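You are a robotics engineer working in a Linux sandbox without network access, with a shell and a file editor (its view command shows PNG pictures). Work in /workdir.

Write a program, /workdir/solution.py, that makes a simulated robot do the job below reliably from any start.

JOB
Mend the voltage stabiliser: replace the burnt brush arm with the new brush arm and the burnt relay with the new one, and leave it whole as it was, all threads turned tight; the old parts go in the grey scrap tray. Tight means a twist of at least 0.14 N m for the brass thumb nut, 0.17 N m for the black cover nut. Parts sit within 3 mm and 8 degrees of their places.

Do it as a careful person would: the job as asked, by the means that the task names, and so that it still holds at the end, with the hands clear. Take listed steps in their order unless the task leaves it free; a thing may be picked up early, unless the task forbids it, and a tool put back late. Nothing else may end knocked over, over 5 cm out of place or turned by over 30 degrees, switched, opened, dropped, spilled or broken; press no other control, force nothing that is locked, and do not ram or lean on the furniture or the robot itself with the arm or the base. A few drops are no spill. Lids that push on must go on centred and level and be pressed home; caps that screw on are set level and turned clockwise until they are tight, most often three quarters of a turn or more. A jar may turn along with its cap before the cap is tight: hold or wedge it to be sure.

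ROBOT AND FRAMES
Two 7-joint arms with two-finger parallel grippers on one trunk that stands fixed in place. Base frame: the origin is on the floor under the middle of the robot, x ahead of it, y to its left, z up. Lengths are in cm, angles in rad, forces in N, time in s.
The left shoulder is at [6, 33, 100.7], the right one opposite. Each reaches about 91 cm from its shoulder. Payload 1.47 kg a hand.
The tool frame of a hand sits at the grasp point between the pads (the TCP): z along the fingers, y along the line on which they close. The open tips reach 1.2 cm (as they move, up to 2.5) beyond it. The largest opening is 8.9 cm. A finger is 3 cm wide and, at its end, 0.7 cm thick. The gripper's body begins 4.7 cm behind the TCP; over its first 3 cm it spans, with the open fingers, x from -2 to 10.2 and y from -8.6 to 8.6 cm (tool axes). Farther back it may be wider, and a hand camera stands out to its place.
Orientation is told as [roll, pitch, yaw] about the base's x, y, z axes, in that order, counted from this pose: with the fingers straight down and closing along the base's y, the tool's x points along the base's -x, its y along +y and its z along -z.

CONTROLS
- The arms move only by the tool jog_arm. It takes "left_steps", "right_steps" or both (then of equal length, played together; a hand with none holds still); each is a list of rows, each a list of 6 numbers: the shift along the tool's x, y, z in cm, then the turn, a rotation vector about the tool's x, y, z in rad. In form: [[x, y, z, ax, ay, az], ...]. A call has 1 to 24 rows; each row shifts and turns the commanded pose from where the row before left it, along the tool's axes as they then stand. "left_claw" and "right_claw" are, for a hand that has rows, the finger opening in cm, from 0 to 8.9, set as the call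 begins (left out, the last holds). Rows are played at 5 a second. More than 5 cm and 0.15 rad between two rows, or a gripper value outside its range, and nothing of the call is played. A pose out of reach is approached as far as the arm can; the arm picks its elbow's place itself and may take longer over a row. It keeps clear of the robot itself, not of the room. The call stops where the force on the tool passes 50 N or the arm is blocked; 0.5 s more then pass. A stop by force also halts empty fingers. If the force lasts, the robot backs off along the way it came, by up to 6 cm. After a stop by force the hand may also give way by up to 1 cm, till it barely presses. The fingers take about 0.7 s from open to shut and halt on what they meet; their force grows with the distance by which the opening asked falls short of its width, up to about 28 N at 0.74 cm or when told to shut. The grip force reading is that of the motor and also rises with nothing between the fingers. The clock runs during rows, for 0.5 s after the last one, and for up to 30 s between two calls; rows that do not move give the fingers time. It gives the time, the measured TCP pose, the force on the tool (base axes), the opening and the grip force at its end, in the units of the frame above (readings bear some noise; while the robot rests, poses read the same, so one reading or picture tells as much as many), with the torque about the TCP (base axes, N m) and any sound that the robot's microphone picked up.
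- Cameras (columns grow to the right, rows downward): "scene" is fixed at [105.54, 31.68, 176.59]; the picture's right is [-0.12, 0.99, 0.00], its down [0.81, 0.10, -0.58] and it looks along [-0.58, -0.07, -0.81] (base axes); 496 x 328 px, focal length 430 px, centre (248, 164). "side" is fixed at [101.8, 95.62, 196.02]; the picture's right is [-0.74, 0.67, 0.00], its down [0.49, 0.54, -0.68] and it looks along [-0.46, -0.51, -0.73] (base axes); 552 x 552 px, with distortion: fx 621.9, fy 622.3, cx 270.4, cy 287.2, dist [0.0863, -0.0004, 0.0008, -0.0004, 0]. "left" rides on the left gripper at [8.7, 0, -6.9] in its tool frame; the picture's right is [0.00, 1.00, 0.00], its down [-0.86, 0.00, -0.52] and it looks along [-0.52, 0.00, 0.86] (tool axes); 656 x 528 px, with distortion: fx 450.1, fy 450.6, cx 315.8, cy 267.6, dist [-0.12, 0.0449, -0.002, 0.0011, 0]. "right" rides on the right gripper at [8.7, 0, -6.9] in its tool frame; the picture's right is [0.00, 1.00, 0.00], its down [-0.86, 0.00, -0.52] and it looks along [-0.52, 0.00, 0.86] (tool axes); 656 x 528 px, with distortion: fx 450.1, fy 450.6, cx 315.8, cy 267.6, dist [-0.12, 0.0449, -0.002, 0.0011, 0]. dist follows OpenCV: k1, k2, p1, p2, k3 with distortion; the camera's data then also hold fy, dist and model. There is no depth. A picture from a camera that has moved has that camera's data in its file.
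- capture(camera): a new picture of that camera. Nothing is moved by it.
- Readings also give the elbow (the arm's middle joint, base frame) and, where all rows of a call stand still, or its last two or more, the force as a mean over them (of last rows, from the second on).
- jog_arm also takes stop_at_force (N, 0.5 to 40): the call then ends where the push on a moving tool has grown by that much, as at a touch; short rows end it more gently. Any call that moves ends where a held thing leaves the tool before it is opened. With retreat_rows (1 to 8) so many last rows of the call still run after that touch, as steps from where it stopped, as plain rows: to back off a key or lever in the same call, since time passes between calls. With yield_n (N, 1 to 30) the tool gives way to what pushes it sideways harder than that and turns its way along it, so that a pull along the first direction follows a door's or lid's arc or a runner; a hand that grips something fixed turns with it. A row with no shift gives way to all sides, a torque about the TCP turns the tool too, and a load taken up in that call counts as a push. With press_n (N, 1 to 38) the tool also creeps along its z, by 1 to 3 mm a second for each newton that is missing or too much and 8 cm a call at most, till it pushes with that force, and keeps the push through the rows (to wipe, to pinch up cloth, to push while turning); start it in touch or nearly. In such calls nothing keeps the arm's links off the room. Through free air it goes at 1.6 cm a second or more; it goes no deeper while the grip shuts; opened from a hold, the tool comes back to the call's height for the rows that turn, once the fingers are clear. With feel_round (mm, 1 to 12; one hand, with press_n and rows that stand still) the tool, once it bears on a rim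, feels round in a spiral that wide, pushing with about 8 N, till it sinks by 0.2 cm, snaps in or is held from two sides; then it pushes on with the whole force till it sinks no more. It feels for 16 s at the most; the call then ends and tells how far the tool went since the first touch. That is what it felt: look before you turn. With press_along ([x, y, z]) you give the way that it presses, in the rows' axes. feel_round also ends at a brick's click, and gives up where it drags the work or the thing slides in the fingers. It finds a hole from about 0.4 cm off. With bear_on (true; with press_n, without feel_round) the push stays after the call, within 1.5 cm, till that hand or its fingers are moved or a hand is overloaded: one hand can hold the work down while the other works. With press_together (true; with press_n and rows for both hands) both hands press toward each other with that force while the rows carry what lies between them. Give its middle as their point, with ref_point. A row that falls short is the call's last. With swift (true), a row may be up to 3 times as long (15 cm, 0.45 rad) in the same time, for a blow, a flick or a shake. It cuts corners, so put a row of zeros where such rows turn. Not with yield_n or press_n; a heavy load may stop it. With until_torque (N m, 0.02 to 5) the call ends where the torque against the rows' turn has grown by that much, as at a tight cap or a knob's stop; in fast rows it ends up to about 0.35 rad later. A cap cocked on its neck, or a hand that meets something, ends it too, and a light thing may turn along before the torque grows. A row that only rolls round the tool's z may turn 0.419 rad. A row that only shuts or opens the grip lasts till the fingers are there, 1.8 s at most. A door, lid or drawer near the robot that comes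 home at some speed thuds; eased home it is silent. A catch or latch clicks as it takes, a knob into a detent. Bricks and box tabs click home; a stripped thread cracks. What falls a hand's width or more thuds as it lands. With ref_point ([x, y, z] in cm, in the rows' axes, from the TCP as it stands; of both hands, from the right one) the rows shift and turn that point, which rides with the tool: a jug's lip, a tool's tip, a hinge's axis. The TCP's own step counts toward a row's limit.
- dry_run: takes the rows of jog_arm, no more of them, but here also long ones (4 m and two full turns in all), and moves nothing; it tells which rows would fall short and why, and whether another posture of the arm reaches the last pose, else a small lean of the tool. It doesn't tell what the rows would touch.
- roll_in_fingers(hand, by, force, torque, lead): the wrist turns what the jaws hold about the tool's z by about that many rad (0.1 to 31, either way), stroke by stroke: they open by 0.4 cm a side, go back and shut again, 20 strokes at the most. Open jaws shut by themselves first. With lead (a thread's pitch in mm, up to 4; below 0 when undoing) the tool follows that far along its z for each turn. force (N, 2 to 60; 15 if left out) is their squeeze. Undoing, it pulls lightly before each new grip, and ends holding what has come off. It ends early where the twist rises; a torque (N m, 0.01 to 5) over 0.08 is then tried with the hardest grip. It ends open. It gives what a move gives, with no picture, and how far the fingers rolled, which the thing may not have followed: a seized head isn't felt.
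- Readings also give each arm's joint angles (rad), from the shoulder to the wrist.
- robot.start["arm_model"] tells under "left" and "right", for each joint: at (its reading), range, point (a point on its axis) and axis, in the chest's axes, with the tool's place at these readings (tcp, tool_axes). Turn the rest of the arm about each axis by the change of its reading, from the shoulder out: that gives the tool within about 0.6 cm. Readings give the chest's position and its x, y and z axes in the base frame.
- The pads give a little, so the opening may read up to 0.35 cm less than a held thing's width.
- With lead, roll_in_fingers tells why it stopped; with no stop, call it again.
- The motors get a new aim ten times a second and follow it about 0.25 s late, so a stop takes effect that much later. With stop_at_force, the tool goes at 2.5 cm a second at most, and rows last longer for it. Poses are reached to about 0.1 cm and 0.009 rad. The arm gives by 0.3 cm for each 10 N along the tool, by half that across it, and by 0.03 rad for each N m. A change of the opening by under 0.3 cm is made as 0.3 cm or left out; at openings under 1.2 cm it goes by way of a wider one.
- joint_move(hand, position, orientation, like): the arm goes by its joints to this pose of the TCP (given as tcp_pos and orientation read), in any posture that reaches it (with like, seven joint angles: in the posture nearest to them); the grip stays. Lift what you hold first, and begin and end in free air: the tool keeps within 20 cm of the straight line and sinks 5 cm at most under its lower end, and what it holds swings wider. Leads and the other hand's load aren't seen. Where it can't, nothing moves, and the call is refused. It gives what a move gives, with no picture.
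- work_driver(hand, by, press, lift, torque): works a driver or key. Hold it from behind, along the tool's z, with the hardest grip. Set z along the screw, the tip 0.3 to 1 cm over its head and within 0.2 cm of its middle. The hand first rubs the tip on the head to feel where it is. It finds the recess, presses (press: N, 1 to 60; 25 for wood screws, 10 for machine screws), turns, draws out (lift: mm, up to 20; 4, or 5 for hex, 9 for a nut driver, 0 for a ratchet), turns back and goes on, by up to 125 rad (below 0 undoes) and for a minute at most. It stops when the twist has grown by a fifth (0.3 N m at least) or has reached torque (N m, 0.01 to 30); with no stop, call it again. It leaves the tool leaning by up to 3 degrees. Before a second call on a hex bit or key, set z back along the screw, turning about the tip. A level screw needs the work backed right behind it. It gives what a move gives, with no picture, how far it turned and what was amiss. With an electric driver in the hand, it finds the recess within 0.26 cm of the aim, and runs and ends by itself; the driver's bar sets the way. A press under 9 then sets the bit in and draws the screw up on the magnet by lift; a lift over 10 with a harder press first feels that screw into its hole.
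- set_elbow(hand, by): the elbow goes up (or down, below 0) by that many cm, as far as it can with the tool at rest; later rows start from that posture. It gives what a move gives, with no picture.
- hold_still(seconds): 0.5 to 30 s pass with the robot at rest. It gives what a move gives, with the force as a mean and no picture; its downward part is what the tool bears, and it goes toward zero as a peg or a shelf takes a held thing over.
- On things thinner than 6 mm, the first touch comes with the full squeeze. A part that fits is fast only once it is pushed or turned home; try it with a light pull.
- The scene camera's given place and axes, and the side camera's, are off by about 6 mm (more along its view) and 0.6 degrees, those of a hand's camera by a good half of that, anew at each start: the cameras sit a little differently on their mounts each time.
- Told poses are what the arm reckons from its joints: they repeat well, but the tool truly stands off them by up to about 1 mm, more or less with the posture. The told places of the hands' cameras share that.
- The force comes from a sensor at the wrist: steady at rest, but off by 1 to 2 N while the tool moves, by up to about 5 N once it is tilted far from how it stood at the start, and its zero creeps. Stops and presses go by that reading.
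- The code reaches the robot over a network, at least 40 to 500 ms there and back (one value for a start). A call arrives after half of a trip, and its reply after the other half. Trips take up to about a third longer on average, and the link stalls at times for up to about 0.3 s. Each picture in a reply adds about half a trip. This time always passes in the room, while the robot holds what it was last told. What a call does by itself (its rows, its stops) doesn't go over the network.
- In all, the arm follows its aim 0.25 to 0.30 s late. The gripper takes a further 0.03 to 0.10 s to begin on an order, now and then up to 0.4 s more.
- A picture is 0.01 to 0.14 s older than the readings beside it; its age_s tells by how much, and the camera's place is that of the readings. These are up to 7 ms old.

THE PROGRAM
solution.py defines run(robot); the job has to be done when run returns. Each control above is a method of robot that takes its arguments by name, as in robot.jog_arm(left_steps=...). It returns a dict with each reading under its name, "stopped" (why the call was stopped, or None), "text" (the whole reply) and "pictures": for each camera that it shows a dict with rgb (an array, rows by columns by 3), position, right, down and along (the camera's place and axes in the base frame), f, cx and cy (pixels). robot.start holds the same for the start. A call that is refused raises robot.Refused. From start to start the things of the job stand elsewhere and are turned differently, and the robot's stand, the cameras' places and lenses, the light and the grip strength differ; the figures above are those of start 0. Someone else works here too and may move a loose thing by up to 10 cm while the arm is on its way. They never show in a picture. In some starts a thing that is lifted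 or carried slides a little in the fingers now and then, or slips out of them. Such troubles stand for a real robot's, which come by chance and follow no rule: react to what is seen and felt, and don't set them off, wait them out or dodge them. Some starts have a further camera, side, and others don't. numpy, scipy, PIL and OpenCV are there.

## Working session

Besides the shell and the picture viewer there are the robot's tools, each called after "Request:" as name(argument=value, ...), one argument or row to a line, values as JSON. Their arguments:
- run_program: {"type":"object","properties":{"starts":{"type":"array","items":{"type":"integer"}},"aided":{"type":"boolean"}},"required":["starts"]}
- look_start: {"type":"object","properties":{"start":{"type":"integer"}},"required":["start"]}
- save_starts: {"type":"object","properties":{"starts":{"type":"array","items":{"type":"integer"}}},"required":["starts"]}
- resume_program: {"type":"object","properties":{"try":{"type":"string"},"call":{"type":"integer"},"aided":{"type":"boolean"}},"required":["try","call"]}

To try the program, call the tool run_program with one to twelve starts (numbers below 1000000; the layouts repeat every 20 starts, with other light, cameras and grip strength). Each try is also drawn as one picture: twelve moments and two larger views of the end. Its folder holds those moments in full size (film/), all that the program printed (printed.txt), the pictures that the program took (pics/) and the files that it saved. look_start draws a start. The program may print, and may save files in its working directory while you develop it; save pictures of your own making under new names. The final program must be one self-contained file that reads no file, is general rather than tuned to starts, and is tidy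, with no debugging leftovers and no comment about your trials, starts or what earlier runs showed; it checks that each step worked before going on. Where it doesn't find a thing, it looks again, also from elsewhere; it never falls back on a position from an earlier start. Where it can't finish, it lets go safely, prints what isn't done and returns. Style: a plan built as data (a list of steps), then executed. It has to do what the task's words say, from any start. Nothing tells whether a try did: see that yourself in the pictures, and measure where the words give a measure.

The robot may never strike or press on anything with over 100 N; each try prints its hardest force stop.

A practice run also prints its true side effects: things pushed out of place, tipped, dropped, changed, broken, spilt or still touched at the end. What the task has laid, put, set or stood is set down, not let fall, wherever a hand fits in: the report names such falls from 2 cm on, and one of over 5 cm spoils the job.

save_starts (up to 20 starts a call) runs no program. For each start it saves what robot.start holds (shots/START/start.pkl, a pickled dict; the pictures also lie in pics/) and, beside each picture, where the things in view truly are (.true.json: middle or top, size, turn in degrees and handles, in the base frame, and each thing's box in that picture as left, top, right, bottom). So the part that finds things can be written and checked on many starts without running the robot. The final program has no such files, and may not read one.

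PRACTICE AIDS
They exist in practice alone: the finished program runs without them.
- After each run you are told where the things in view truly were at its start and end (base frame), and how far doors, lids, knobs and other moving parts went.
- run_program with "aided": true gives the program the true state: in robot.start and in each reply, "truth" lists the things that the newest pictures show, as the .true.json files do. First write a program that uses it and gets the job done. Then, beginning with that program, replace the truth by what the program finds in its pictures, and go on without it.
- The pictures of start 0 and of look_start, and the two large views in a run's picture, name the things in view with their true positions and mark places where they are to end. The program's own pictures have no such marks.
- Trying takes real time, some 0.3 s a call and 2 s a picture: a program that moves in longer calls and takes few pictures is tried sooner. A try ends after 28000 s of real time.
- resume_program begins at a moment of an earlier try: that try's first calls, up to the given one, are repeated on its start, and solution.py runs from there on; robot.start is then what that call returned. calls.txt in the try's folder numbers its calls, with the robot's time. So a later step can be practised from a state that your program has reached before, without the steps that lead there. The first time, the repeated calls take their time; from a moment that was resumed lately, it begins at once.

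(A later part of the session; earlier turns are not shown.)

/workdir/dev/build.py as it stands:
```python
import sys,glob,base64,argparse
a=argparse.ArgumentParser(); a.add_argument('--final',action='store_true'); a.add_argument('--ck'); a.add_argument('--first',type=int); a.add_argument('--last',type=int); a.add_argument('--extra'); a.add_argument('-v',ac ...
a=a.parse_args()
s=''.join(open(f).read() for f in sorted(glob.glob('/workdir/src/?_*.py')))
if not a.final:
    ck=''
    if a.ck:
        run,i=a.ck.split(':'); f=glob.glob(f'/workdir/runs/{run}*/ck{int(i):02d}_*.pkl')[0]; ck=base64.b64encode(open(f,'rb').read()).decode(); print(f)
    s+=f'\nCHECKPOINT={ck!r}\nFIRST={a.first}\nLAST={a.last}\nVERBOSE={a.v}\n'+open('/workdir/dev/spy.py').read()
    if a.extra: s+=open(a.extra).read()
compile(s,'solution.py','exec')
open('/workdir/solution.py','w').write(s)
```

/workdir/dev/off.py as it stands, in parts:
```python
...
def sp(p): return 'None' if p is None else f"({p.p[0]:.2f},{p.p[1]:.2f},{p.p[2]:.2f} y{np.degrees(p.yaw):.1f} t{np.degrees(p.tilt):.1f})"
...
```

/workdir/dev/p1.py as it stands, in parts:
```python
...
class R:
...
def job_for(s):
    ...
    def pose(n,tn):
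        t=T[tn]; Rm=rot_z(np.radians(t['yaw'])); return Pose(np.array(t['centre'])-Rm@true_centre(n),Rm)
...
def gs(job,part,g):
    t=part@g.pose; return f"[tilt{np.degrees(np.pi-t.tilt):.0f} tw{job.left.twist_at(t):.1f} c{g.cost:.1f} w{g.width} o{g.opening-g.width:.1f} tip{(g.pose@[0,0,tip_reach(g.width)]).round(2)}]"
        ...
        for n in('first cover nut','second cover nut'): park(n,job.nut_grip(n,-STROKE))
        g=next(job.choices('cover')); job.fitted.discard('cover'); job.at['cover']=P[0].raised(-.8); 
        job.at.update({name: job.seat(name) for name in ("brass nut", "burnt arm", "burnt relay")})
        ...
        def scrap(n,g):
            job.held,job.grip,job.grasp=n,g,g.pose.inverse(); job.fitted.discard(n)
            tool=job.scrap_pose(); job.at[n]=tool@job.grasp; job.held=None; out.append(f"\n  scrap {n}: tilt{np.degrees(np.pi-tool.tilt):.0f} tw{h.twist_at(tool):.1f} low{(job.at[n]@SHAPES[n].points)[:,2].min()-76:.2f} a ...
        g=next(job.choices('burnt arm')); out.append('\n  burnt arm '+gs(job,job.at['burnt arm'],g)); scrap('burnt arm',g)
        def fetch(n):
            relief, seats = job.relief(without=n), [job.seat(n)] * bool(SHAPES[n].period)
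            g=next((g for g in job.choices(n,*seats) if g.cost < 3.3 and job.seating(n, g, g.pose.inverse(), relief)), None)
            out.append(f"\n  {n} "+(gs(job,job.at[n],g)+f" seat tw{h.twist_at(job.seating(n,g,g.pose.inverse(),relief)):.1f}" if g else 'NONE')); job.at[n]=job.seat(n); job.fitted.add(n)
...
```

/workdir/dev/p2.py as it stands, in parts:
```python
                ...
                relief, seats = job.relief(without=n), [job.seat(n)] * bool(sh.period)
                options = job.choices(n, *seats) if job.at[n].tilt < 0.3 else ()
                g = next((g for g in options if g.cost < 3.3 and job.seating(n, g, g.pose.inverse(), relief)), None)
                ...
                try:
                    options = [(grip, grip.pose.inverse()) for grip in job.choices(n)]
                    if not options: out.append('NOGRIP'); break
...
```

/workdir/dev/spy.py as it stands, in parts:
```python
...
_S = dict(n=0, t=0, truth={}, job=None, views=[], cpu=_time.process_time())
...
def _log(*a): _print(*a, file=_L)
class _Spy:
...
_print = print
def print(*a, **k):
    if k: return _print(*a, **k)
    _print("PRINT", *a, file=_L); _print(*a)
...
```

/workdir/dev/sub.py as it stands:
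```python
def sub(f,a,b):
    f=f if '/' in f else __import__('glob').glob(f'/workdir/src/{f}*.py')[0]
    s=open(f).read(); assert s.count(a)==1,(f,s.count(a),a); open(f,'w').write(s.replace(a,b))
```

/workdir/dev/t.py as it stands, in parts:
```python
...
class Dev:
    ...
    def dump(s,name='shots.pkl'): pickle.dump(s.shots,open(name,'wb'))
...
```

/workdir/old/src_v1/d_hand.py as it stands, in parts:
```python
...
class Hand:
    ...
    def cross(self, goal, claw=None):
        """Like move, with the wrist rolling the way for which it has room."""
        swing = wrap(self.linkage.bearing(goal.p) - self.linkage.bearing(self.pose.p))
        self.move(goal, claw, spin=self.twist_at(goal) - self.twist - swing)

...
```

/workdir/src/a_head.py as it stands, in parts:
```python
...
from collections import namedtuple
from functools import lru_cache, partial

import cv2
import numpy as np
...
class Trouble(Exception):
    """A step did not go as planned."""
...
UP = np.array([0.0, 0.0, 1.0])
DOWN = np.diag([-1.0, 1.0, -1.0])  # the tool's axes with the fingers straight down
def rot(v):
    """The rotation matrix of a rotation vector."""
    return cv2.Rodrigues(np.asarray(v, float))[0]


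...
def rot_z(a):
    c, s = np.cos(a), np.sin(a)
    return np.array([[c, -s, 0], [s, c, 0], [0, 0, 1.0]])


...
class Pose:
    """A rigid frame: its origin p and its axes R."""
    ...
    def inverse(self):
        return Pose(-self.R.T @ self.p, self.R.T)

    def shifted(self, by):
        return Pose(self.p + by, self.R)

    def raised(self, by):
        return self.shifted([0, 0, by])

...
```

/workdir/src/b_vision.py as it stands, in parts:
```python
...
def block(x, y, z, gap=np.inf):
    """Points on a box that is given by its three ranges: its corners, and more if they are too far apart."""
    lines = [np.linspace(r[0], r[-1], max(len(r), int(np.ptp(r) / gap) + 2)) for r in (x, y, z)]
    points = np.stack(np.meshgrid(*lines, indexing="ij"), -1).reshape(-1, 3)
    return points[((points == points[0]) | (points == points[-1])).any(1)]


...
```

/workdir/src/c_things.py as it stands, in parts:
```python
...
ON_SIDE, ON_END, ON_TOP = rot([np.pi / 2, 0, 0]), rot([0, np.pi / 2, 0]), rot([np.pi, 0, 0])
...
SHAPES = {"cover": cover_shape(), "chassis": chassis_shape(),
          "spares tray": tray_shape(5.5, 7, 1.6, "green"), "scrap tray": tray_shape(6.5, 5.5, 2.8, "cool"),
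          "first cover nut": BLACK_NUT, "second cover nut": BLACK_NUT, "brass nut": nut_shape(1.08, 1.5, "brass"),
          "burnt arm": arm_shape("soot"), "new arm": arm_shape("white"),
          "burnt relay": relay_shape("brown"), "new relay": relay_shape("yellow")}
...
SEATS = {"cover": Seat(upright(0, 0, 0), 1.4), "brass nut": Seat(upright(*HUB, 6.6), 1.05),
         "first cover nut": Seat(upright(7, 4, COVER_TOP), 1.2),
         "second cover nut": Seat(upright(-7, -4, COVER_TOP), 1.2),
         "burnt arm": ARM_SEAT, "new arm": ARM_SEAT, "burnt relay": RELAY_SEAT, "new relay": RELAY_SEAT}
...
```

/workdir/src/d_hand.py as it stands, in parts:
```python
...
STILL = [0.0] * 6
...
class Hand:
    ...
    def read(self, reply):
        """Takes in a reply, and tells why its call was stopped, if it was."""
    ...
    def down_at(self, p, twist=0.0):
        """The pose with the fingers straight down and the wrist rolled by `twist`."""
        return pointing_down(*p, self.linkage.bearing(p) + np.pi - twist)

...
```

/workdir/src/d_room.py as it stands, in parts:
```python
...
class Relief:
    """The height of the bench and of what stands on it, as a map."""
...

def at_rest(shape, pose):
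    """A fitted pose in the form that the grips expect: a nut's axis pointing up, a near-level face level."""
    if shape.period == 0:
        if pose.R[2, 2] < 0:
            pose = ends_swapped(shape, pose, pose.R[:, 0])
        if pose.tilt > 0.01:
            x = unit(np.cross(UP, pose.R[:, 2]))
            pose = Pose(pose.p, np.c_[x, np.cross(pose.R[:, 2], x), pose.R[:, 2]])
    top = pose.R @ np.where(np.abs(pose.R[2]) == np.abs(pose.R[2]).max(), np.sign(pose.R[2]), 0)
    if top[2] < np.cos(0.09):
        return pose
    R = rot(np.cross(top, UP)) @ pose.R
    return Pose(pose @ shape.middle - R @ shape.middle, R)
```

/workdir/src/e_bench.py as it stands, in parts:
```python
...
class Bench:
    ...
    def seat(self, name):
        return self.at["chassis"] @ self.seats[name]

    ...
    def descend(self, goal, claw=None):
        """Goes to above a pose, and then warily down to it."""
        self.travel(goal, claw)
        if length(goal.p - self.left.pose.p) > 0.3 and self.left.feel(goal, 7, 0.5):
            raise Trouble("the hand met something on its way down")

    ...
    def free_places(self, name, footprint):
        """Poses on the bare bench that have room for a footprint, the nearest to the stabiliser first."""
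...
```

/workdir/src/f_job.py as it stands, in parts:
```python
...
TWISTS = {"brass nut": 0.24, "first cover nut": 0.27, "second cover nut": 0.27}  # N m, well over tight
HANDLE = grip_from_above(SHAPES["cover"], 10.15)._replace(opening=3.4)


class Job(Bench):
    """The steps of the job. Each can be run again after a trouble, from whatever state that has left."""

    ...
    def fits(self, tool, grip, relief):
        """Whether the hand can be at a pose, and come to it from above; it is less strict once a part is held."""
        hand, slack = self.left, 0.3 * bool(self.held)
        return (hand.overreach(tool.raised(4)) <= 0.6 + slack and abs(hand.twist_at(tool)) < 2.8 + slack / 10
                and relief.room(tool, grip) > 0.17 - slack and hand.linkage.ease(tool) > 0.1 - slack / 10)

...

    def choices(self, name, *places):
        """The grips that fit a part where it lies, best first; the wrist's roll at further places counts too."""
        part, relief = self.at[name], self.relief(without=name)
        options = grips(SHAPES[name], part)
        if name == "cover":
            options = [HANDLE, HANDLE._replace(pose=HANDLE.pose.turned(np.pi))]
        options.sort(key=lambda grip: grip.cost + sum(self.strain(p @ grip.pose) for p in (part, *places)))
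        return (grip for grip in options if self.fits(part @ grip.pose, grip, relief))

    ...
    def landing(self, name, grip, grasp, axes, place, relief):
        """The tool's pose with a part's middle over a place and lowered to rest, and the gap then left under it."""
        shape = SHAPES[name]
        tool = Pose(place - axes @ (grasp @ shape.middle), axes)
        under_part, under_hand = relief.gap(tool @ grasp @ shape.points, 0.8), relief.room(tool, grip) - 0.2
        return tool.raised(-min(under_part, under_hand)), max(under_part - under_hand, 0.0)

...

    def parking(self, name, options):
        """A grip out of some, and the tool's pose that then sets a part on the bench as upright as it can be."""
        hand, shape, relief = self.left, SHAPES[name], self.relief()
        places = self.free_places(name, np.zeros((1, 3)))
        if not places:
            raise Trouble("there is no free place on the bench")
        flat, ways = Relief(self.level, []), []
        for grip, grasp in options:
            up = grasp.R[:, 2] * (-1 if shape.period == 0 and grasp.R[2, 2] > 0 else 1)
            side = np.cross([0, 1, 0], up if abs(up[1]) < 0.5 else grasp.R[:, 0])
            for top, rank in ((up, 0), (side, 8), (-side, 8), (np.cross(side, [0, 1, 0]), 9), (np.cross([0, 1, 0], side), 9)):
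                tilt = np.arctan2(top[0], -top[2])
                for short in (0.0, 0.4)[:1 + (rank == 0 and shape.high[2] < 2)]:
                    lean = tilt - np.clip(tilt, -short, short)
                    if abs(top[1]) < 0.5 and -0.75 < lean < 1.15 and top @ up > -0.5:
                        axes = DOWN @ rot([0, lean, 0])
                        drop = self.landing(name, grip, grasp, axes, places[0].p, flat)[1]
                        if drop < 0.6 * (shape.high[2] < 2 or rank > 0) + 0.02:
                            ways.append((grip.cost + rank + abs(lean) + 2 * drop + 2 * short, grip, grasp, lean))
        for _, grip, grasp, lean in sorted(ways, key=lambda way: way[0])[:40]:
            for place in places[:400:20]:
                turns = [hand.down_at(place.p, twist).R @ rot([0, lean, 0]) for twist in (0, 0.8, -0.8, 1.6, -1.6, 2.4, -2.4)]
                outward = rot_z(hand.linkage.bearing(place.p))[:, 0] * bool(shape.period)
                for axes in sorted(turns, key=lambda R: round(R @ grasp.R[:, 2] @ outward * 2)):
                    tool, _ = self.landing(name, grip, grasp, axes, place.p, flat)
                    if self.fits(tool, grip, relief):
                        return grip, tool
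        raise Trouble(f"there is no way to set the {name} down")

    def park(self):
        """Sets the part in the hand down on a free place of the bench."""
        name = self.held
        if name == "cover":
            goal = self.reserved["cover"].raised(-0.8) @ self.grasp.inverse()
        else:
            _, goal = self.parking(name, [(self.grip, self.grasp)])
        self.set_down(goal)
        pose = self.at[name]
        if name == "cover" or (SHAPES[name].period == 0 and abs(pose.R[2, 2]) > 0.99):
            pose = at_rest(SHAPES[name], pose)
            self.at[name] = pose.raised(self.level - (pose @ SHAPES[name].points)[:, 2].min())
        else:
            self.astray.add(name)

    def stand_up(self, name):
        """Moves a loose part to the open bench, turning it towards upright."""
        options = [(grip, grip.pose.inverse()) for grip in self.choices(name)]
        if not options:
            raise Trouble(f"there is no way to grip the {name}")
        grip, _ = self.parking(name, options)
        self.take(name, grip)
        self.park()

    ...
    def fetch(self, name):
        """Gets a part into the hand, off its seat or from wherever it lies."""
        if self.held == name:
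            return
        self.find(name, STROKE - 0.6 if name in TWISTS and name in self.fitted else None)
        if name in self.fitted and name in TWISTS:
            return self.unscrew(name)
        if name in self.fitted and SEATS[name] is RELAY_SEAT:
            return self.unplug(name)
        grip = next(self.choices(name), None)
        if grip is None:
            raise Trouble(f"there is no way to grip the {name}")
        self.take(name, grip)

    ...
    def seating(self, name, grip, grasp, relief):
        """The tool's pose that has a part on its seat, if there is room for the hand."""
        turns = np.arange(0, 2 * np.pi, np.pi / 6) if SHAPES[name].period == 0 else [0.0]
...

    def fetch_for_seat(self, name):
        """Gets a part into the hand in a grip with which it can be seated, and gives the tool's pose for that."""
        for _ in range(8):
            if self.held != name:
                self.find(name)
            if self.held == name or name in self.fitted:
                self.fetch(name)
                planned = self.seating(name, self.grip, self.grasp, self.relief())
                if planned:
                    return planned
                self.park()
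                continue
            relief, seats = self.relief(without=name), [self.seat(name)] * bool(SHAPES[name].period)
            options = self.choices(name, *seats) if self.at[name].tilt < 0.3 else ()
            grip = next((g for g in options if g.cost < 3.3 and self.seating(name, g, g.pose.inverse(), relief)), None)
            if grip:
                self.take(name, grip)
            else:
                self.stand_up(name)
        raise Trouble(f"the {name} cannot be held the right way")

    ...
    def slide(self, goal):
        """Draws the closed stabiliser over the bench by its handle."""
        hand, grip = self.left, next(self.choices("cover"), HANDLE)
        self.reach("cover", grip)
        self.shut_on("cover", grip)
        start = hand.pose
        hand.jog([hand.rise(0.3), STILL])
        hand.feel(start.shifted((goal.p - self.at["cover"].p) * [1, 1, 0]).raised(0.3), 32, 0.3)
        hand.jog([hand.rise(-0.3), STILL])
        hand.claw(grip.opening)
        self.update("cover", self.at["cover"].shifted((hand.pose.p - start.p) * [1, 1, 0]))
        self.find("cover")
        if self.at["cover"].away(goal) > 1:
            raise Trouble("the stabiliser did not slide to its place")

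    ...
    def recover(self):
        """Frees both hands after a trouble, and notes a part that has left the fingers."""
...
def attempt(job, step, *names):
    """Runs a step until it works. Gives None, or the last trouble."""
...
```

```bash
cd /workdir && grep -c "left the tool" runs/*/log.txt runs/*/printed.txt 2>/dev/null | grep -v ":0"; ls runs | tr '\n' ' '; for f in $(grep -l "left the tool" runs/0[012]*/log.txt); do echo $f; grep "^  #" $f | grep -B4 "left the tool" | sed 's/ q3,7=[^ ]*//; s/ F\[[^]]*\]//; s/steps=//' | cut -c1-135; done | head -60
```

```text
runs/010_start0/log.txt:2
runs/010_start2/log.txt:2
runs/010_start3/log.txt:2
runs/011_start3/log.txt:1
runs/012_start3/log.txt:5
runs/013_start3/log.txt:2
runs/014_start3/log.txt:2
runs/015_start3/log.txt:3
runs/030_start102/log.txt:1
runs/030_start105/log.txt:1
runs/010_start0/printed.txt:1
runs/010_start2/printed.txt:1
runs/010_start3/printed.txt:1
runs/013_start3/printed.txt:1
002_start0 003_start0 004_start0 005_start0 006_start0 007_start0 007_start21 007_start4 007_start42 007_start68 007_start97 008_start3 009_start0 009_start1 009_start2 009_start3 010_start0 010_start1 010_start2 010_start3 011_start3 012_start3 013_start3 014_start3 015_start3 016_start3 017_start3 018_start3 019_start3 020_start3 021_start3 022_start2 022_start3 023_start13 023_start7 024_start7 025_start7 026_start7 027_start7 028_start7 029_start7 030_start101 030_start102 030_start104 030_start105 030_start106 030_start108 030_start109 030_start110 030_start115 030_start117 runs/010_start0/log.txt
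  #224 t516.4 jog_arm 16:[0,0,-0.28,0,0,-4.97] -> l p[59.36,30.42,86.53] Tz0.0 w2.21  
  #225 t518.1 jog_arm 4:[0,0,-0.3,0,0,0.0] -> l p[59.39,30.36,86.91] Tz0.0 w2.21  
  #226 t520.1 jog_arm 5:[0.02,0,-7.07,0,0,0.0] -> l p[59.33,30.34,93.95] Tz0.0 w2.21  
  #227 t524.5 jog_arm 17:[11.92,-6.69,-0.01,0,0,2.21] -> l p[52.98,46.05,93.92] Tz0.01 w2.16  
  #228 t526.8 jog_arm 8:[-0.02,0.03,12.62,0,0,0.0] -> l p[53.03,46.0,82.56] Tz0.01 w0.0 STOP stopped in row 7 (left hand): the held thi
runs/010_start2/log.txt
  #224 t440.9 jog_arm 1:[0,0,0,0,0,0.0] claw=0.0 -> l p[49.29,11.37,86.24] Tz0.01 w2.12  
  #225 t445.0 jog_arm 17:[0,0,-0.28,0,0,-5.06] -> l p[49.3,11.45,86.49] Tz0.0 w2.12  
  #226 t446.4 jog_arm 4:[0,0,-0.3,0,0,0.0] -> l p[49.27,11.47,86.77] Tz0.01 w2.12  
  #227 t448.1 jog_arm 5:[0,0.04,-7.14,0,0,0.0] -> l p[49.26,11.43,93.98] Tz0.0 w2.12  
  #228 t451.7 jog_arm 17:[15.26,2.83,0.1,0,0,2.29] -> l p[59.75,25.17,93.9] Tz0.0 w0.0 STOP heard: thud | stopped in row 15 (left hand)
runs/010_start3/log.txt
  #218 t442.2 jog_arm 15:[0,0,0,0,0,5.14] -> l p[52.21,32.96,86.19] Tz0.01 w3.23  
  #219 t443.3 jog_arm 1:[0,0,0,0,0,0.0] claw=0.0 -> l p[52.2,33.0,86.19] Tz0.02 w2.17  
  #220 t447.5 jog_arm 17:[0,0,-0.28,0,0,-5.14] -> l p[52.23,33.03,86.48] Tz0.01 w2.17  
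  #221 t449.0 jog_arm 4:[0,0,-0.3,0,0,0.0] -> l p[52.23,33.03,86.79] Tz0.0 w2.17  
  #222 t450.5 jog_arm 5:[0.04,0.01,-7.1,0,0,0.0] -> l p[52.2,32.99,93.82] Tz0.0 w0.0 STOP stopped in row 5 (left hand): the held thing 
runs/011_start3/log.txt
  #222 t0 capture camera=left ->   
  #223 t450.4 jog_arm 2:[0,0,-1.0,0,0,0.0] -> l p[52.24,32.92,87.79] Tz0.0 w2.17  
  #224 t450.4 capture camera=left ->   
  #225 t451.9 jog_arm 2:[0,0,-1.0,0,0,0.0] -> l p[52.23,33.03,88.82] Tz0.0 w0.0 STOP stopped in row 2 (left hand): the held thing left 
runs/012_start3/log.txt
  #241 t482.4 jog_arm 2:[-0.06,0,0.09,0,0,0.0] -> l p[52.24,33.02,85.89] Tz0.01 w3.23  
  #242 t483.3 jog_arm 1:[0.05,0.03,-0.02,0.01,0,0.0] -> l p[52.23,33.12,86.02] Tz0.0 w3.23  
  #243 t484.2 jog_arm 1:[0,-0.03,0.08,0,0,0.0] -> l p[52.22,33.09,85.91] Tz0.01 w3.23  
  #244 t485.4 jog_arm 1:[0,0,0,0,0,0.0] claw=0.0 -> l p[52.2,33.06,85.92] Tz0.01 w2.13  
  #245 t487.3 jog_arm 13:[0,0,-1.0,0,0,0.0] -> l p[52.17,33.09,88.93] Tz0.0 w0.0 STOP stopped in row 7 (left hand): the held thing left
--
  #247 t488.9 capture camera=left ->   
  #248 t490.0 jog_arm 1:[0,0,0,0,0,0.0] claw=3.2 -> l p[52.16,33.1,88.91] Tz0.01 w3.19  
  #249 t491.1 jog_arm 2:[-0.07,0,2.65,0,0,-0.0] -> l p[52.21,33.09,86.29] Tz0.01 w3.19  
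  #250 t492.4 jog_arm 1:[0,0,0,0,0,0.0] claw=0.0 -> l p[52.19,33.05,86.3] Tz0.01 w2.09  
  #251 t494.4 jog_arm 13:[0,0,-1.0,0,0,0.0] -> l p[52.27,33.07,89.04] Tz0.01 w0.0 STOP stopped in row 6 (left hand): the held thing lef
--
  #253 t495.7 capture camera=left ->   
  #254 t496.9 jog_arm 1:[0,0,0,0,0,0.0] claw=3.2 -> l p[52.27,33.07,89.05] Tz0.01 w3.19  
  #255 t498.1 jog_arm 2:[0.05,-0.03,2.79,0,0,0.0] -> l p[52.19,33.07,86.25] Tz0.01 w3.19  
  #256 t499.2 jog_arm 1:[0,0,0,0,0,0.0] claw=0.0 -> l p[52.2,33.08,86.26] Tz0.02 w2.09  
  #257 t500.9 jog_arm 13:[0,0,-1.0,0,0,0.0] -> l p[52.24,33.07,89.08] Tz0.0 w0.0 STOP stopped in row 6 (left hand): the held thing left
--
  #264 t507.3 jog_arm 1:[0.02,0.01,-0.01,0,0,0.0] -> l p[52.22,33.05,85.9] Tz0.01 w3.19  
  #265 t508.2 jog_arm 1:[0.01,0.01,0,0,0,0.0] -> l p[52.2,33.2,85.89] Tz0.01 w3.19  
  #266 t509.1 jog_arm 1:[-0.03,-0.05,-0.01,0,0,0.0] -> l p[52.2,33.07,85.91] Tz0.01 w3.19  
  #267 t511.0 jog_arm 1:[0,0,0,0,0,0.0] claw=1.8 -> l p[52.19,33.06,85.91] Tz0.01 w2.09  
  #268 t512.6 jog_arm 13:[0,0,-1.0,0,0,0.0] -> l p[52.24,33.04,88.47] Tz0.01 w1.79 STOP stopped in row 6 (left hand): the held thing le
--
  #275 t518.9 jog_arm 1:[0.04,-0.01,0.01,0,0,-0.0] -> l p[52.13,33.11,86.24] Tz0.01 w3.19  
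  #276 t519.8 jog_arm 1:[-0.04,0.01,-0.01,0,0,0.0] -> l p[52.21,33.03,86.27] Tz0.01 w3.19  
  #277 t520.7 jog_arm 1:[0.01,0.02,0.01,0,0,0.0] -> l p[52.19,33.04,86.28] Tz0.0 w3.19  
  #278 t522.9 jog_arm 1:[0,0,0,0,0,0.0] claw=1.8 -> l p[52.2,33.05,86.28] Tz0.01 w2.09  
  #279 t524.4 jog_arm 13:[0,0,-1.0,0,0,0.0] -> l p[52.23,33.1,88.57] Tz0.01 w1.82 STOP stopped in row 5 (left hand): the held thing lef
runs/013_start3/log.txt
  #222 t449.9 jog_arm 1:[0,0,0.55,0,0,0.0] -> l p[52.21,33.08,86.26] Tz0.01 w2.17  
  #223 t451.0 jog_arm 1:[0,0,0,0,0,0.0] claw=3.2 -> l p[52.23,32.95,86.26] Tz0.0 w3.15  
  #224 t452.1 jog_arm 2:[0.08,0.1,0.55,0,0.01,0.0] -> l p[52.22,33.06,85.72] Tz0.01 w3.15  
  #225 t453.2 jog_arm 1:[0,0,0,0,0,0.0] claw=0.0 -> l p[52.22,33.07,85.73] Tz0.01 w2.17  
  #226 t454.6 jog_arm 6:[0.04,0.02,-8.16,0,0,0.0] -> l p[52.21,33.09,91.39] Tz0.0 w0.0 STOP stopped in row 4 (left hand): the held thin
runs/014_start3/log.txt
```

```bash
cd /workdir && for r in 013 014 015 016 017; do echo "== $r"; head -c 900 runs/${r}_start3/printed.txt | cut -c1-200; done; ls -t dev/*.py | head -40 | tr '\n' ' '
```

```text
== 013
FAILED extra  Trouble('the left hand did not get through (stopped in row 4 (left hand): the held thing left the tool; the commanded pose is now the measured one)')
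calls 227 time 456.0
== 014
-1.27
0.2 2.13 held 2.13
0.5 2.09 held 2.09
0.8 2.13 held 2.13
0.2 2.17 held 2.17
0.5 2.2 held 2.2
0.8 2.17 held 2.17
0.2 2.09 held 2.09
0.5 2.13 LOST [-0.03  0.02  4.51]
0.8 2.13 held 2.13
0.2 2.17 held 2.17
0.5 2.2 held 2.2
0.8 2.17 LOST [-0.02 -0.07  4.51]
0.2 2.09 held 2.09
0.5 2.13 held 2.13
0.8 2.17 held 2.17
0.2 2.2 held 2.2
0.5 2.17 held 2.17
0.8 2.13 held 2.13
calls 410 time 745.8
== 015
FAILED extra  Trouble('the left hand did not get through (stopped in row 4 (left hand): the force on the tool passed its limit at 50 N (the readings are from after the stop); the commanded pose is now
calls 321 time 587.3
== 016
arm touch at [-0.    0.02  2.05] -0.36 [ 0.92  0.31 -0.36]
brass nut touch at [-0.03  0.02  0.59] 1.41
   pull [ 3.3   0.1  -3.13] 0.5861581001204854
   0 0.59 [ 1.12  0.03 -0.4 ] [0.08 0.   0.02] 2.55 None
   1 0.61 [ 0.   0.4 -1. ] [-0.06  0.12  0.  ] -2.44 stopped in row 2 (left hand): the torque grew by the amount asked; the commanded pose is now the measured one
   tq -2.438 [-0.16  0.16  0.01] [-0.46  0.21 -0.56]
   tq -2.377 [-0.02  0.05 -0.07] [ 0.21  0.24 -0.29]
   tq -2.318 [-0.04  0.07 -0.07] [ 0.31  0.07 -0.8 ]
   tq -2.262 [-0.01  0.12  0.03] [ 0.83  0.21 -0.44]
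   tq -2.204 [-0.01  0.14  0.05] [ 0.67  0.13 -0.36]
   tq -2.147 [0.02 0.11 0.07] [ 0.53 -0.19 -0.16]
   tq -2.086 [-0.04  0.1   0.09] [ 0.81 -0.17 -0.55]
   tq -2.028 [-0.01  0.14  0.02] [ 0.8  -0.29 -0.32]
hold touch [-0.04  0.03  0.  ] 0.2799999999999998
   hold [ 0.96 -1.44  2.08] [-0.04  0.03  0.01]
   hold [ 0
== 017
FAILED extra  AttributeError("'NoneType' object has no attribute 'at'")
calls 258 time 508.5
dev/p2.py dev/g16.py dev/spy.py dev/x6.py dev/x5.py dev/p1.py dev/sub.py dev/g15.py dev/g10.py dev/g4.py dev/off.py dev/x4.py dev/x3.py dev/x2.py dev/x1.py dev/x0.py dev/g14.py dev/g13.py dev/g12.py dev/g11.py dev/g9.py dev/g8.py dev/g7.py dev/g6.py dev/build.py dev/g5.py dev/k2.py dev/g3.py dev/g2.py dev/g1.py dev/hdr.py dev/vis.py dev/e7.py dev/e6.py dev/t.py dev/kin.py dev/mp.py dev/e5.py dev/base.py dev/e4.py 
```

```bash
cd /workdir/dev && cat > /tmp/d2.py <<'EOF'
import sys; sys.path.insert(0,'/workdir/dev')
from p1 import *
from collections import Counter
job,T=job_for(1); h=job.left
job.reserved['cover']=job.free_places("cover", block((-8.6, 8.6), (-6.1, 6.1), (0,), 2))[0]
job.fitted-={'cover','first cover nut','second cover nut','brass nut','burnt arm','burnt relay'}
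job.at['cover']=job.reserved['cover'].raised(-.8); del job.at['first cover nut'],job.at['second cover nut']
n='brass nut'; sh=SHAPES[n]; P=job.free_places(n,np.zeros((1,3))); print(sp(job.at['chassis']),sp(job.at['cover']),sp(P[0]),len(P))
for yaw in np.arange(0,3.1,0.4):
    Rm=rot_z(yaw)@ON_SIDE; pose=Pose(P[0].p-Rm@sh.middle,Rm); pose=pose.raised(76-(pose@sh.points)[:,2].min()); job.at[n]=pose
    C=list(job.choices(n)); g,t=job.parking(n,[(g,g.pose.inverse()) for g in C])
    print(round(yaw,1),sorted(Counter(round(np.degrees(np.arcsin((pose@g.pose).R[2,0]))) for g in C if g.width>2).items()),g.width,sp(t@g.pose.inverse()))
EOF
python /tmp/d2.py | sed 's/, /,/g' | cut -c1-250
```

```text
(62.20,39.00,76.00 y-134.0 t0.0) (61.00,67.00,75.20 y-105.4 t0.0) (54.00,51.00,76.00 y-134.0 t0.0) 374
0.0 [(0,126),(8,132),(16,86),(24,29)] 1.5 (66.16,20.73,77.08 y-12.2 t90.0)
0.4 [(-16,2),(0,126),(8,132),(16,88),(24,30),(32,2)] 2.16 (54.27,51.10,77.80 y-69.4 t157.1)
0.8 [(-32,7),(-24,31),(-16,43),(-8,74),(0,126),(8,132),(16,87),(24,31),(32,7)] 2.16 (66.29,19.94,77.80 y-102.2 t157.1)
1.2 [(-40,30),(-32,34),(-24,40),(-16,46),(-8,66),(0,86),(8,132),(16,88),(24,40),(32,34),(40,30),(48,26),(56,26),(64,24)] 2.16 (66.29,19.94,77.80 y-102.2 t157.1)
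1.6 [(-24,2),(-16,2),(0,56),(8,66),(16,46),(24,40),(32,34),(40,30),(48,26),(56,26),(64,24)] 2.16 (65.71,20.06,77.80 y77.8 t157.1)
2.0 [(0,70),(8,66),(16,46),(24,40),(32,34),(40,30),(48,26),(56,26),(64,24)] 2.16 (54.11,50.73,77.80 y-157.8 t157.1)
2.4 [(-40,30),(-32,34),(-24,40),(-16,46),(-8,66),(0,140),(8,132),(16,92),(24,50),(32,34),(40,30),(48,26),(56,26),(64,24)] 2.16 (66.29,19.94,77.80 y-102.2 t157.1)
2.8 [(-16,10),(-8,40),(0,140),(8,120),(16,80),(24,22)] 2.16 (54.26,50.88,78.23 y-115.3 t157.1)
```

```bash
cd /workdir && cat > /tmp/e6.py <<'EOF'
import sys; sys.path.insert(0,'dev')
from sub import sub
s=open('src/f_job.py').read()
a=s.index('    def parking(self, name, options):'); b=s.index('    def park(self):')
s=s[:a]+'''    def turnings(self, name, options):
        """The ways to lay a part on the bench by leaning the hand, the most upright and the easiest first."""
        shape, flat, ways = SHAPES[name], Relief(self.level, []), []
        for grip, grasp in options:
            up = grasp.R[:, 2] * (-1 if shape.period == 0 and grasp.R[2, 2] > 0 else 1)
            first = up if abs(up[1]) < 0.5 else grasp.R[:, np.abs(grasp.R[1]).argmin()]
            for quarters in range(4):
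                top = rot([0, quarters * np.pi / 2, 0]) @ first
                tilt, left = np.arctan2(top[0], -top[2]), round(1 - top @ up)
                topples = shape.high[2] < 2 or left > 0
                for short in (0.0, 0.4)[:1 + topples]:
                    lean = tilt - np.clip(tilt, -short, short)
                    if -0.75 < lean < 1.15:
                        drop = self.landing(name, grip, grasp, DOWN @ rot([0, lean, 0]), self.seat(name).p, flat)[1]
                        if drop < 0.02 + 0.6 * topples:
                            ways.append(Turning(left, grip.cost + abs(lean) + 2 * (drop + short), grip, grasp, lean, top))
        return sorted(ways, key=lambda way: way[:2])

    def placings(self, name, way, places):
        """The tool's poses that lay a part down in a given way on one of some places."""
        hand, relief, flat = self.left, self.relief(without=name), Relief(self.level, [])
        for place in places:
            turns = [hand.down_at(place.p, twist).R @ rot([0, way.lean, 0]) for twist in (0, 0.8, -0.8, 1.6, -1.6, 2.4, -2.4)]
            for axes in turns:
                tool, _ = self.landing(name, way.grip, way.grasp, axes, place.p, flat)
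                if self.fits(tool, way.grip, relief):
                    yield tool

    def parking(self, name, options):
        """A grip out of some, and the tool's pose that then lays a part on the bench as upright as it can be.

        Where that is not yet upright, it looks for a pose from which the next grip gets further.
        """
        shape, places = SHAPES[name], self.free_places(name, np.zeros((1, 3)))[::15]
        ways = self.turnings(name, options)
        for way in ways[:6] + ways[6::10]:
            tools = list(islice(self.placings(name, way, places), 60 if way.left else 1))
            for tool in tools[::4] if way.left else ():
                lying = at_rest(shape, tool @ way.grasp, 0.7)
                lying = lying.raised(self.level - (lying @ shape.points)[:, 2].min())
                then = self.turnings(name, [(grip, grip.pose.inverse()) for grip in self.choices(name, lying)])
                if then and then[0].left < way.left:
                    return way.grip, tool
            if tools:
                return way.grip, tools[0]
        raise Trouble(f"there is no way to set the {name} down")

'''+s[b:]
s=s.replace('''    def choices(self, name, *places):
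        """The grips that fit a part where it lies, best first; the wrist's roll at further places counts too."""
        part, relief = self.at[name], self.relief(without=name)
''','''    def choices(self, name, part, *places):
        """The grips that fit a part at a pose, best first; the wrist's roll at further places counts too."""
        relief = self.relief(without=name)
''')
s=s.replace('for grip in self.choices(name)]','for grip in self.choices(name, self.at[name])]').replace('next(self.choices(name), None)','next(self.choices(name, self.at[name]), None)')
s=s.replace('self.choices(name, *seats)','self.choices(name, self.at[name], *seats)').replace('self.choices("cover")','self.choices("cover", self.at["cover"])')
s=s.replace('''._replace(opening=3.4)
''','''._replace(opening=3.4)

# A way to lay a part down: the quarter turns then left to upright, and the hand's lean with its camera up.
Turning = namedtuple("Turning", "left cost grip grasp lean")
''',1).replace('grip, grasp, lean, top))','grip, grasp, lean))')
open('src/f_job.py','w').write(s)
sub('d_room','def at_rest(shape, pose):','def at_rest(shape, pose, slant=0.09):')
sub('d_room','np.cos(0.09)','np.cos(slant)')
sub('d_room','''    R = rot(np.cross(top, UP)) @ pose.R''','''    R = rot(np.cross(top, UP) / np.sinc(np.arccos(min(top[2], 1)) / np.pi)) @ pose.R''')
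sub('a_head','from functools import lru_cache, partial\n','from functools import lru_cache, partial\nfrom itertools import islice\n')
EOF
python /tmp/e6.py; cd dev; sed -i "s/job.choices(n, \*seats)/job.choices(n, job.at[n], *seats)/; s/job.choices(n)\]/job.choices(n, job.at[n])]/" p2.py; sed -i "s/job.choices(n,\*seats)/job.choices(n,job.at[n],*seats)/; s/job.choices('cover')/job.choices('cover',job.at['cover'])/; s/job.choices('burnt arm')/job.choices('burnt arm',job.at['burnt arm'])/" p1.py;  timeout 550 python p2.py 1 | grep -v chassis
```

```text
1 brass nut 0 bench OK 0s
1 brass nut 0 bench OK 0s
1 brass nut 1 bench w2.16:8>59=t23 OK 2s
1 brass nut 1 bench w1.5:0>0=t90 w2.16:8>59=t23 OK 12s
1 new arm 0 bench OK 0s
1 new arm 0 bench OK 0s
1 new arm 1 bench w1.6:8>59=t113 w1.6:8>59=t23 OK 9s
1 new arm 1 bench w1.6:8>59=t113 w1.6:8>59=t23 OK 8s
1 new arm 2 bench w1.0:0>0=t90 w4.9:8>59=t23 OK 6s
1 new arm 2 bench w4.9:8>59=t23 OK 2s
1 new arm 3 bench w1.0:24>24=t90 w4.9:8>59=t23 OK 6s
1 new arm 3 bench w4.9:8>59=t23 OK 2s
1 new arm 4 bench w1.6:8>59=t23 OK 0s
1 new arm 4 bench w1.6:8>59=t23 OK 2s
1 new relay 0 bench OK 0s
1 new relay 0 bench OK 0s
1 new relay 1 bench w2.8:32>58=t0 OK 2s
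1 new relay 1 bench w2.8:8>8=t90 w2.8:32>58=t0 OK 19s
1 new relay 2 bench w2.1:0>0=t90 w2.1:32>58=t0 OK 32s
1 new relay 2 bench NOGRIP 0s
1 new relay 3 bench w2.8:8>59=t113 w2.8:32>58=t0 OK 33s
1 new relay 3 bench w2.1:8>59=t113 w2.1:32>58=t0 OK 40s
```

```bash
cd /workdir && cat > /tmp/e7.py <<'EOF'
import sys; sys.path.insert(0,'dev')
from sub import sub
sub('f_job','''                topples = shape.high[2] < 2 or left > 0
                for short in (0.0, 0.4)[:1 + topples]:
''','''                spare = np.clip(leeway(shape, top @ grasp.R, np.cross([0, 1, 0], top) @ grasp.R) - 0.35, 0, 0.4)
                for short in {0.0, spare}:
''')
sub('f_job','if drop < 0.02 + 0.6 * topples:','if drop < 0.02 + 2 * spare:')
s=open('src/d_room.py').read()
s+='''

def leeway(shape, up, side):
    """How far a part may lean to a side and still settle with one of its directions up."""
    points = shape.points - shape.middle
    depth = -(points @ up).min()
    return np.arctan2(np.abs(points[points @ up < 0.65 - depth] @ side).max(), depth)
'''
open('src/d_room.py','w').write(s)
EOF
python /tmp/e7.py; cat > dev/x7.py <<'EOF'

# forced drops (practice only)
import zlib as _z
_D = dict(at=None, rng=None)
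def _arm_drop(seconds): _D["wait"] = seconds; _D["at"] = None
_getattr = _Spy.__getattr__
def _ga(s, name):
    call = _getattr(s, name)
    if name != "jog_arm": return call
    def jog(**kw):
        job = _S["job"]
        if "left_steps" in kw and job and job.held and job.left.load and _D.get("wait") is not None and job.held not in job.fitted:
            if _D["at"] is None: _D["at"] = _S["t"] + _D["wait"]
            rows = kw["left_steps"]; k = int((_D["at"] - _S["t"]) * 5)
            if k < len(rows) + 4:
                _D["wait"] = None
                if k > 0: call(**{**kw, "left_steps": rows[:k]})
                _log("FORCED DROP", job.held); _print("drop", job.held, _S["n"])
                call(left_steps=[STILL] * 2, left_claw=job.left.opening + 0.6)
                rep = call(left_steps=[STILL] * 2, left_claw=0.0); rep["stopped"] = "the held thing left the tool"
                return rep
        return call(**kw)
    return jog
_Spy.__getattr__ = _ga
def _rng(job):
    if _D["rng"] is None: _D["rng"] = np.random.default_rng(_z.crc32(np.array(job.robot.start["pictures"]["scene"]["position"]).tobytes()))
    return _D["rng"]
EOF
cat > dev/x8.py <<'EOF'
def _hover_drop(job, name, rng):
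    """drop where the part hovers over its seat, or on the way there"""
    job.fetch(name) if "burnt" in name or "nut" in name else job.fetch_for_seat(name)
    tool = job.seat(name) @ job.grasp.inverse()
    if "nut" in name: tool = job.seating(name, job.grip, job.grasp, job.relief()) or tool
    far = rng.random() < 0.5
    shift = np.r_[rng.uniform(-3, 3, 2), rng.uniform(2, 6)] if far else np.r_[rng.uniform(-.2, .2, 2), rng.uniform(0.3, 1.5)]
    job.descend(tool.raised(SEATS[name].entry).shifted(shift))
    _arm_drop(0.0)
    try: job.left.jog([STILL])
    except Trouble: pass
    job.recover()
def _case(job, name, then, rng):
    try: _hover_drop(job, name, rng)
    except Trouble as t: _print("CASE", name, "setup failed", t); attempt(job, "recover"); return
    _log("CASE", name); tr = attempt(job, then, name); _print("CASE", name, then, tr or "OK", _S["n"]); _log("CASE END", name, tr or "OK")
    if tr: attempt(job, "recover"); job.held and attempt(job, "park")
    _pk.dump(_S["views"], open("views.pkl", "wb"))
def _hold(self, name):
    self.fetch_for_seat(name); self.park()
Job.hold = _hold
def extra(job):
    global TRIES
    TRIES = 3; rng = _rng(job)
    _case(job, "brass nut", "take_off", rng)
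    _case(job, "burnt arm", "scrap", rng)
    _case(job, "burnt relay", "scrap", rng)
    _case(job, "new arm", "put_on", rng)
    _case(job, "brass nut", "screw_on", rng)
    _case(job, "new relay", "plug_in", rng)
EOF
cat dev/x7.py dev/x8.py > /tmp/x.py; python dev/build.py --last 8 --extra /tmp/x.py; cd dev; timeout 300 python p1.py 1,4,5,10 | cut -c1-220 | grep "FAIL\|new arm\|new relay\|burnt arm \["
```

```text
  burnt arm [tilt0 tw-0.7 c1.0 w1.6 o1.1 tip[0.7  0.   0.22]] 
  new arm [tilt0 tw-2.0 c1.0 w1.6 o1.1 tip[0.7  0.   0.22]] seat tw-0.7 
  new relay [tilt0 tw-0.4 c0.6 w2.8 o1.1 tip[0.   0.   1.05]] seat tw0.8 
  burnt arm [tilt0 tw1.2 c1.0 w1.6 o1.1 tip[0.7  0.   0.22]] 
  new arm [tilt16 tw0.6 c3.2 w1.6 o1.1 tip[2.12 0.   0.62]] seat tw1.2 
  new relay NONE 
  burnt arm [tilt0 tw1.5 c1.0 w1.6 o1.1 tip[0.7  0.   0.22]] 
  new arm [tilt0 tw1.2 c1.0 w1.6 o1.1 tip[0.7  0.   0.22]] seat tw1.5 
  new relay [tilt16 tw-0.3 c1.9 w2.8 o0.6 tip[0.   0.17 1.07]] seat tw-0.2 
  burnt arm [tilt0 tw-1.3 c1.0 w1.6 o1.1 tip[0.7  0.   0.22]] 
  new arm [tilt0 tw1.0 c1.0 w1.6 o1.1 tip[0.7  0.   0.22]] seat tw1.8 
  new relay [tilt0 tw-0.5 c0.6 w2.8 o1.1 tip[0.   0.   1.05]] seat tw0.1 
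```

```bash
cd /workdir && sed -i 's/g.cost < 3.3/g.cost < 3.7/' src/f_job.py dev/p1.py dev/p2.py; cd dev; cat > /tmp/d3.py <<'EOF'
import sys; sys.path.insert(0,'/workdir/dev')
src=open('/workdir/dev/p1.py').read().replace("            out.append(f\"\\n  {n} \"+","            if n=='new relay': out.append('\\n'+'\\n'.join(gs(job,job.at[n],q)+str(bool(job.seating(n,q,q.pose.inverse(),relief))) for q in list(job.choices(n,job.at[n],*seats))[:400:25]))\n            out.append(f\"\\n  {n} \"+")
exec(src)
EOF
python /tmp/d3.py 4 | cut -c1-200 | grep "^\[\|new relay"; grep -A30 "STEP 13" ../runs/030_start104/log.txt | grep "shut_on\|GRASP\|match new" | cut -c1-150
```

```text
[tilt32 tw0.7 c1.5 w2.1 o1.1 tip[0.32 0.   1.14]]False
[tilt32 tw0.7 c2.4 w2.1 o1.1 tip[-0.28  0.    1.15]]False
[tilt40 tw-0.9 c2.8 w2.8 o1.1 tip[0.   0.06 1.57]]False
[tilt40 tw-0.9 c3.1 w2.8 o0.6 tip[0.   0.77 1.51]]False
[tilt40 tw2.2 c2.2 w2.8 o1.1 tip[0.   0.32 1.27]]False
[tilt32 tw0.7 c3.4 w2.1 o0.6 tip[0.34 0.   2.04]]False
[tilt48 tw-0.9 c3.6 w2.8 o0.6 tip[0.   0.63 1.75]]False
[tilt48 tw-0.9 c3.8 w2.8 o1.1 tip[0.   0.74 2.33]]False
[tilt48 tw0.7 c3.9 w2.1 o0.6 tip[1.12 0.   1.99]]False
[tilt40 tw0.7 c4.0 w2.1 o0.6 tip[0.83 0.   2.22]]False
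[tilt64 tw-0.9 c4.2 w2.8 o1.1 tip[0.   0.8  2.37]]False
[tilt40 tw-0.9 c4.3 w2.8 o1.1 tip[0.   0.48 2.64]]True
[tilt40 tw2.2 c3.4 w2.8 o1.1 tip[0.   1.02 1.99]]True
[tilt48 tw-0.9 c4.6 w2.8 o1.1 tip[0.   0.83 2.79]]False
[tilt56 tw-0.9 c4.8 w2.8 o0.6 tip[0.   0.16 2.15]]False
[tilt40 tw-0.9 c5.0 w2.8 o0.6 tip[0.   0.48 2.64]]True 
  new relay [tilt40 tw-0.9 c3.4 w2.8 o1.1 tip[0.   1.02 1.99]] seat tw-0.5 
     match new relay n5 (72.99,-11.04,77.69 y-72.2 t0.0) -> (72.98,-11.04,77.69 y-71.3 t0.0) mid[72.98, -11.04, 79.34] g0.74
     match new relay n5 (72.98,-11.04,77.69 y-71.3 t0.0) -> (72.92,-11.10,77.69 y-74.0 t0.0) mid[72.92, -11.1, 79.34] g0.54
  #481 t833.0 shut_on>claw  steps=1:[0,0,0,0,0,0.0] claw=0.0 -> l p[72.36,-11.4,81.74] F[0.04,-0.12,0.05] Tz-0.01 w2.82 q3,7=0.061,-1.721  
     match new relay n4 (72.99,-11.16,77.71 y-74.2 t0.2) -> (72.96,-11.17,77.66 y-74.2 t2.0) mid[73.01, -11.15, 79.31] g0.82
```

```bash
cd /workdir && sed -i 's/g.cost < 3.7/g.cost < 4.4/' src/f_job.py dev/p1.py dev/p2.py; python dev/build.py --last 8 --extra /tmp/x.py
```

```text
(no output)
```

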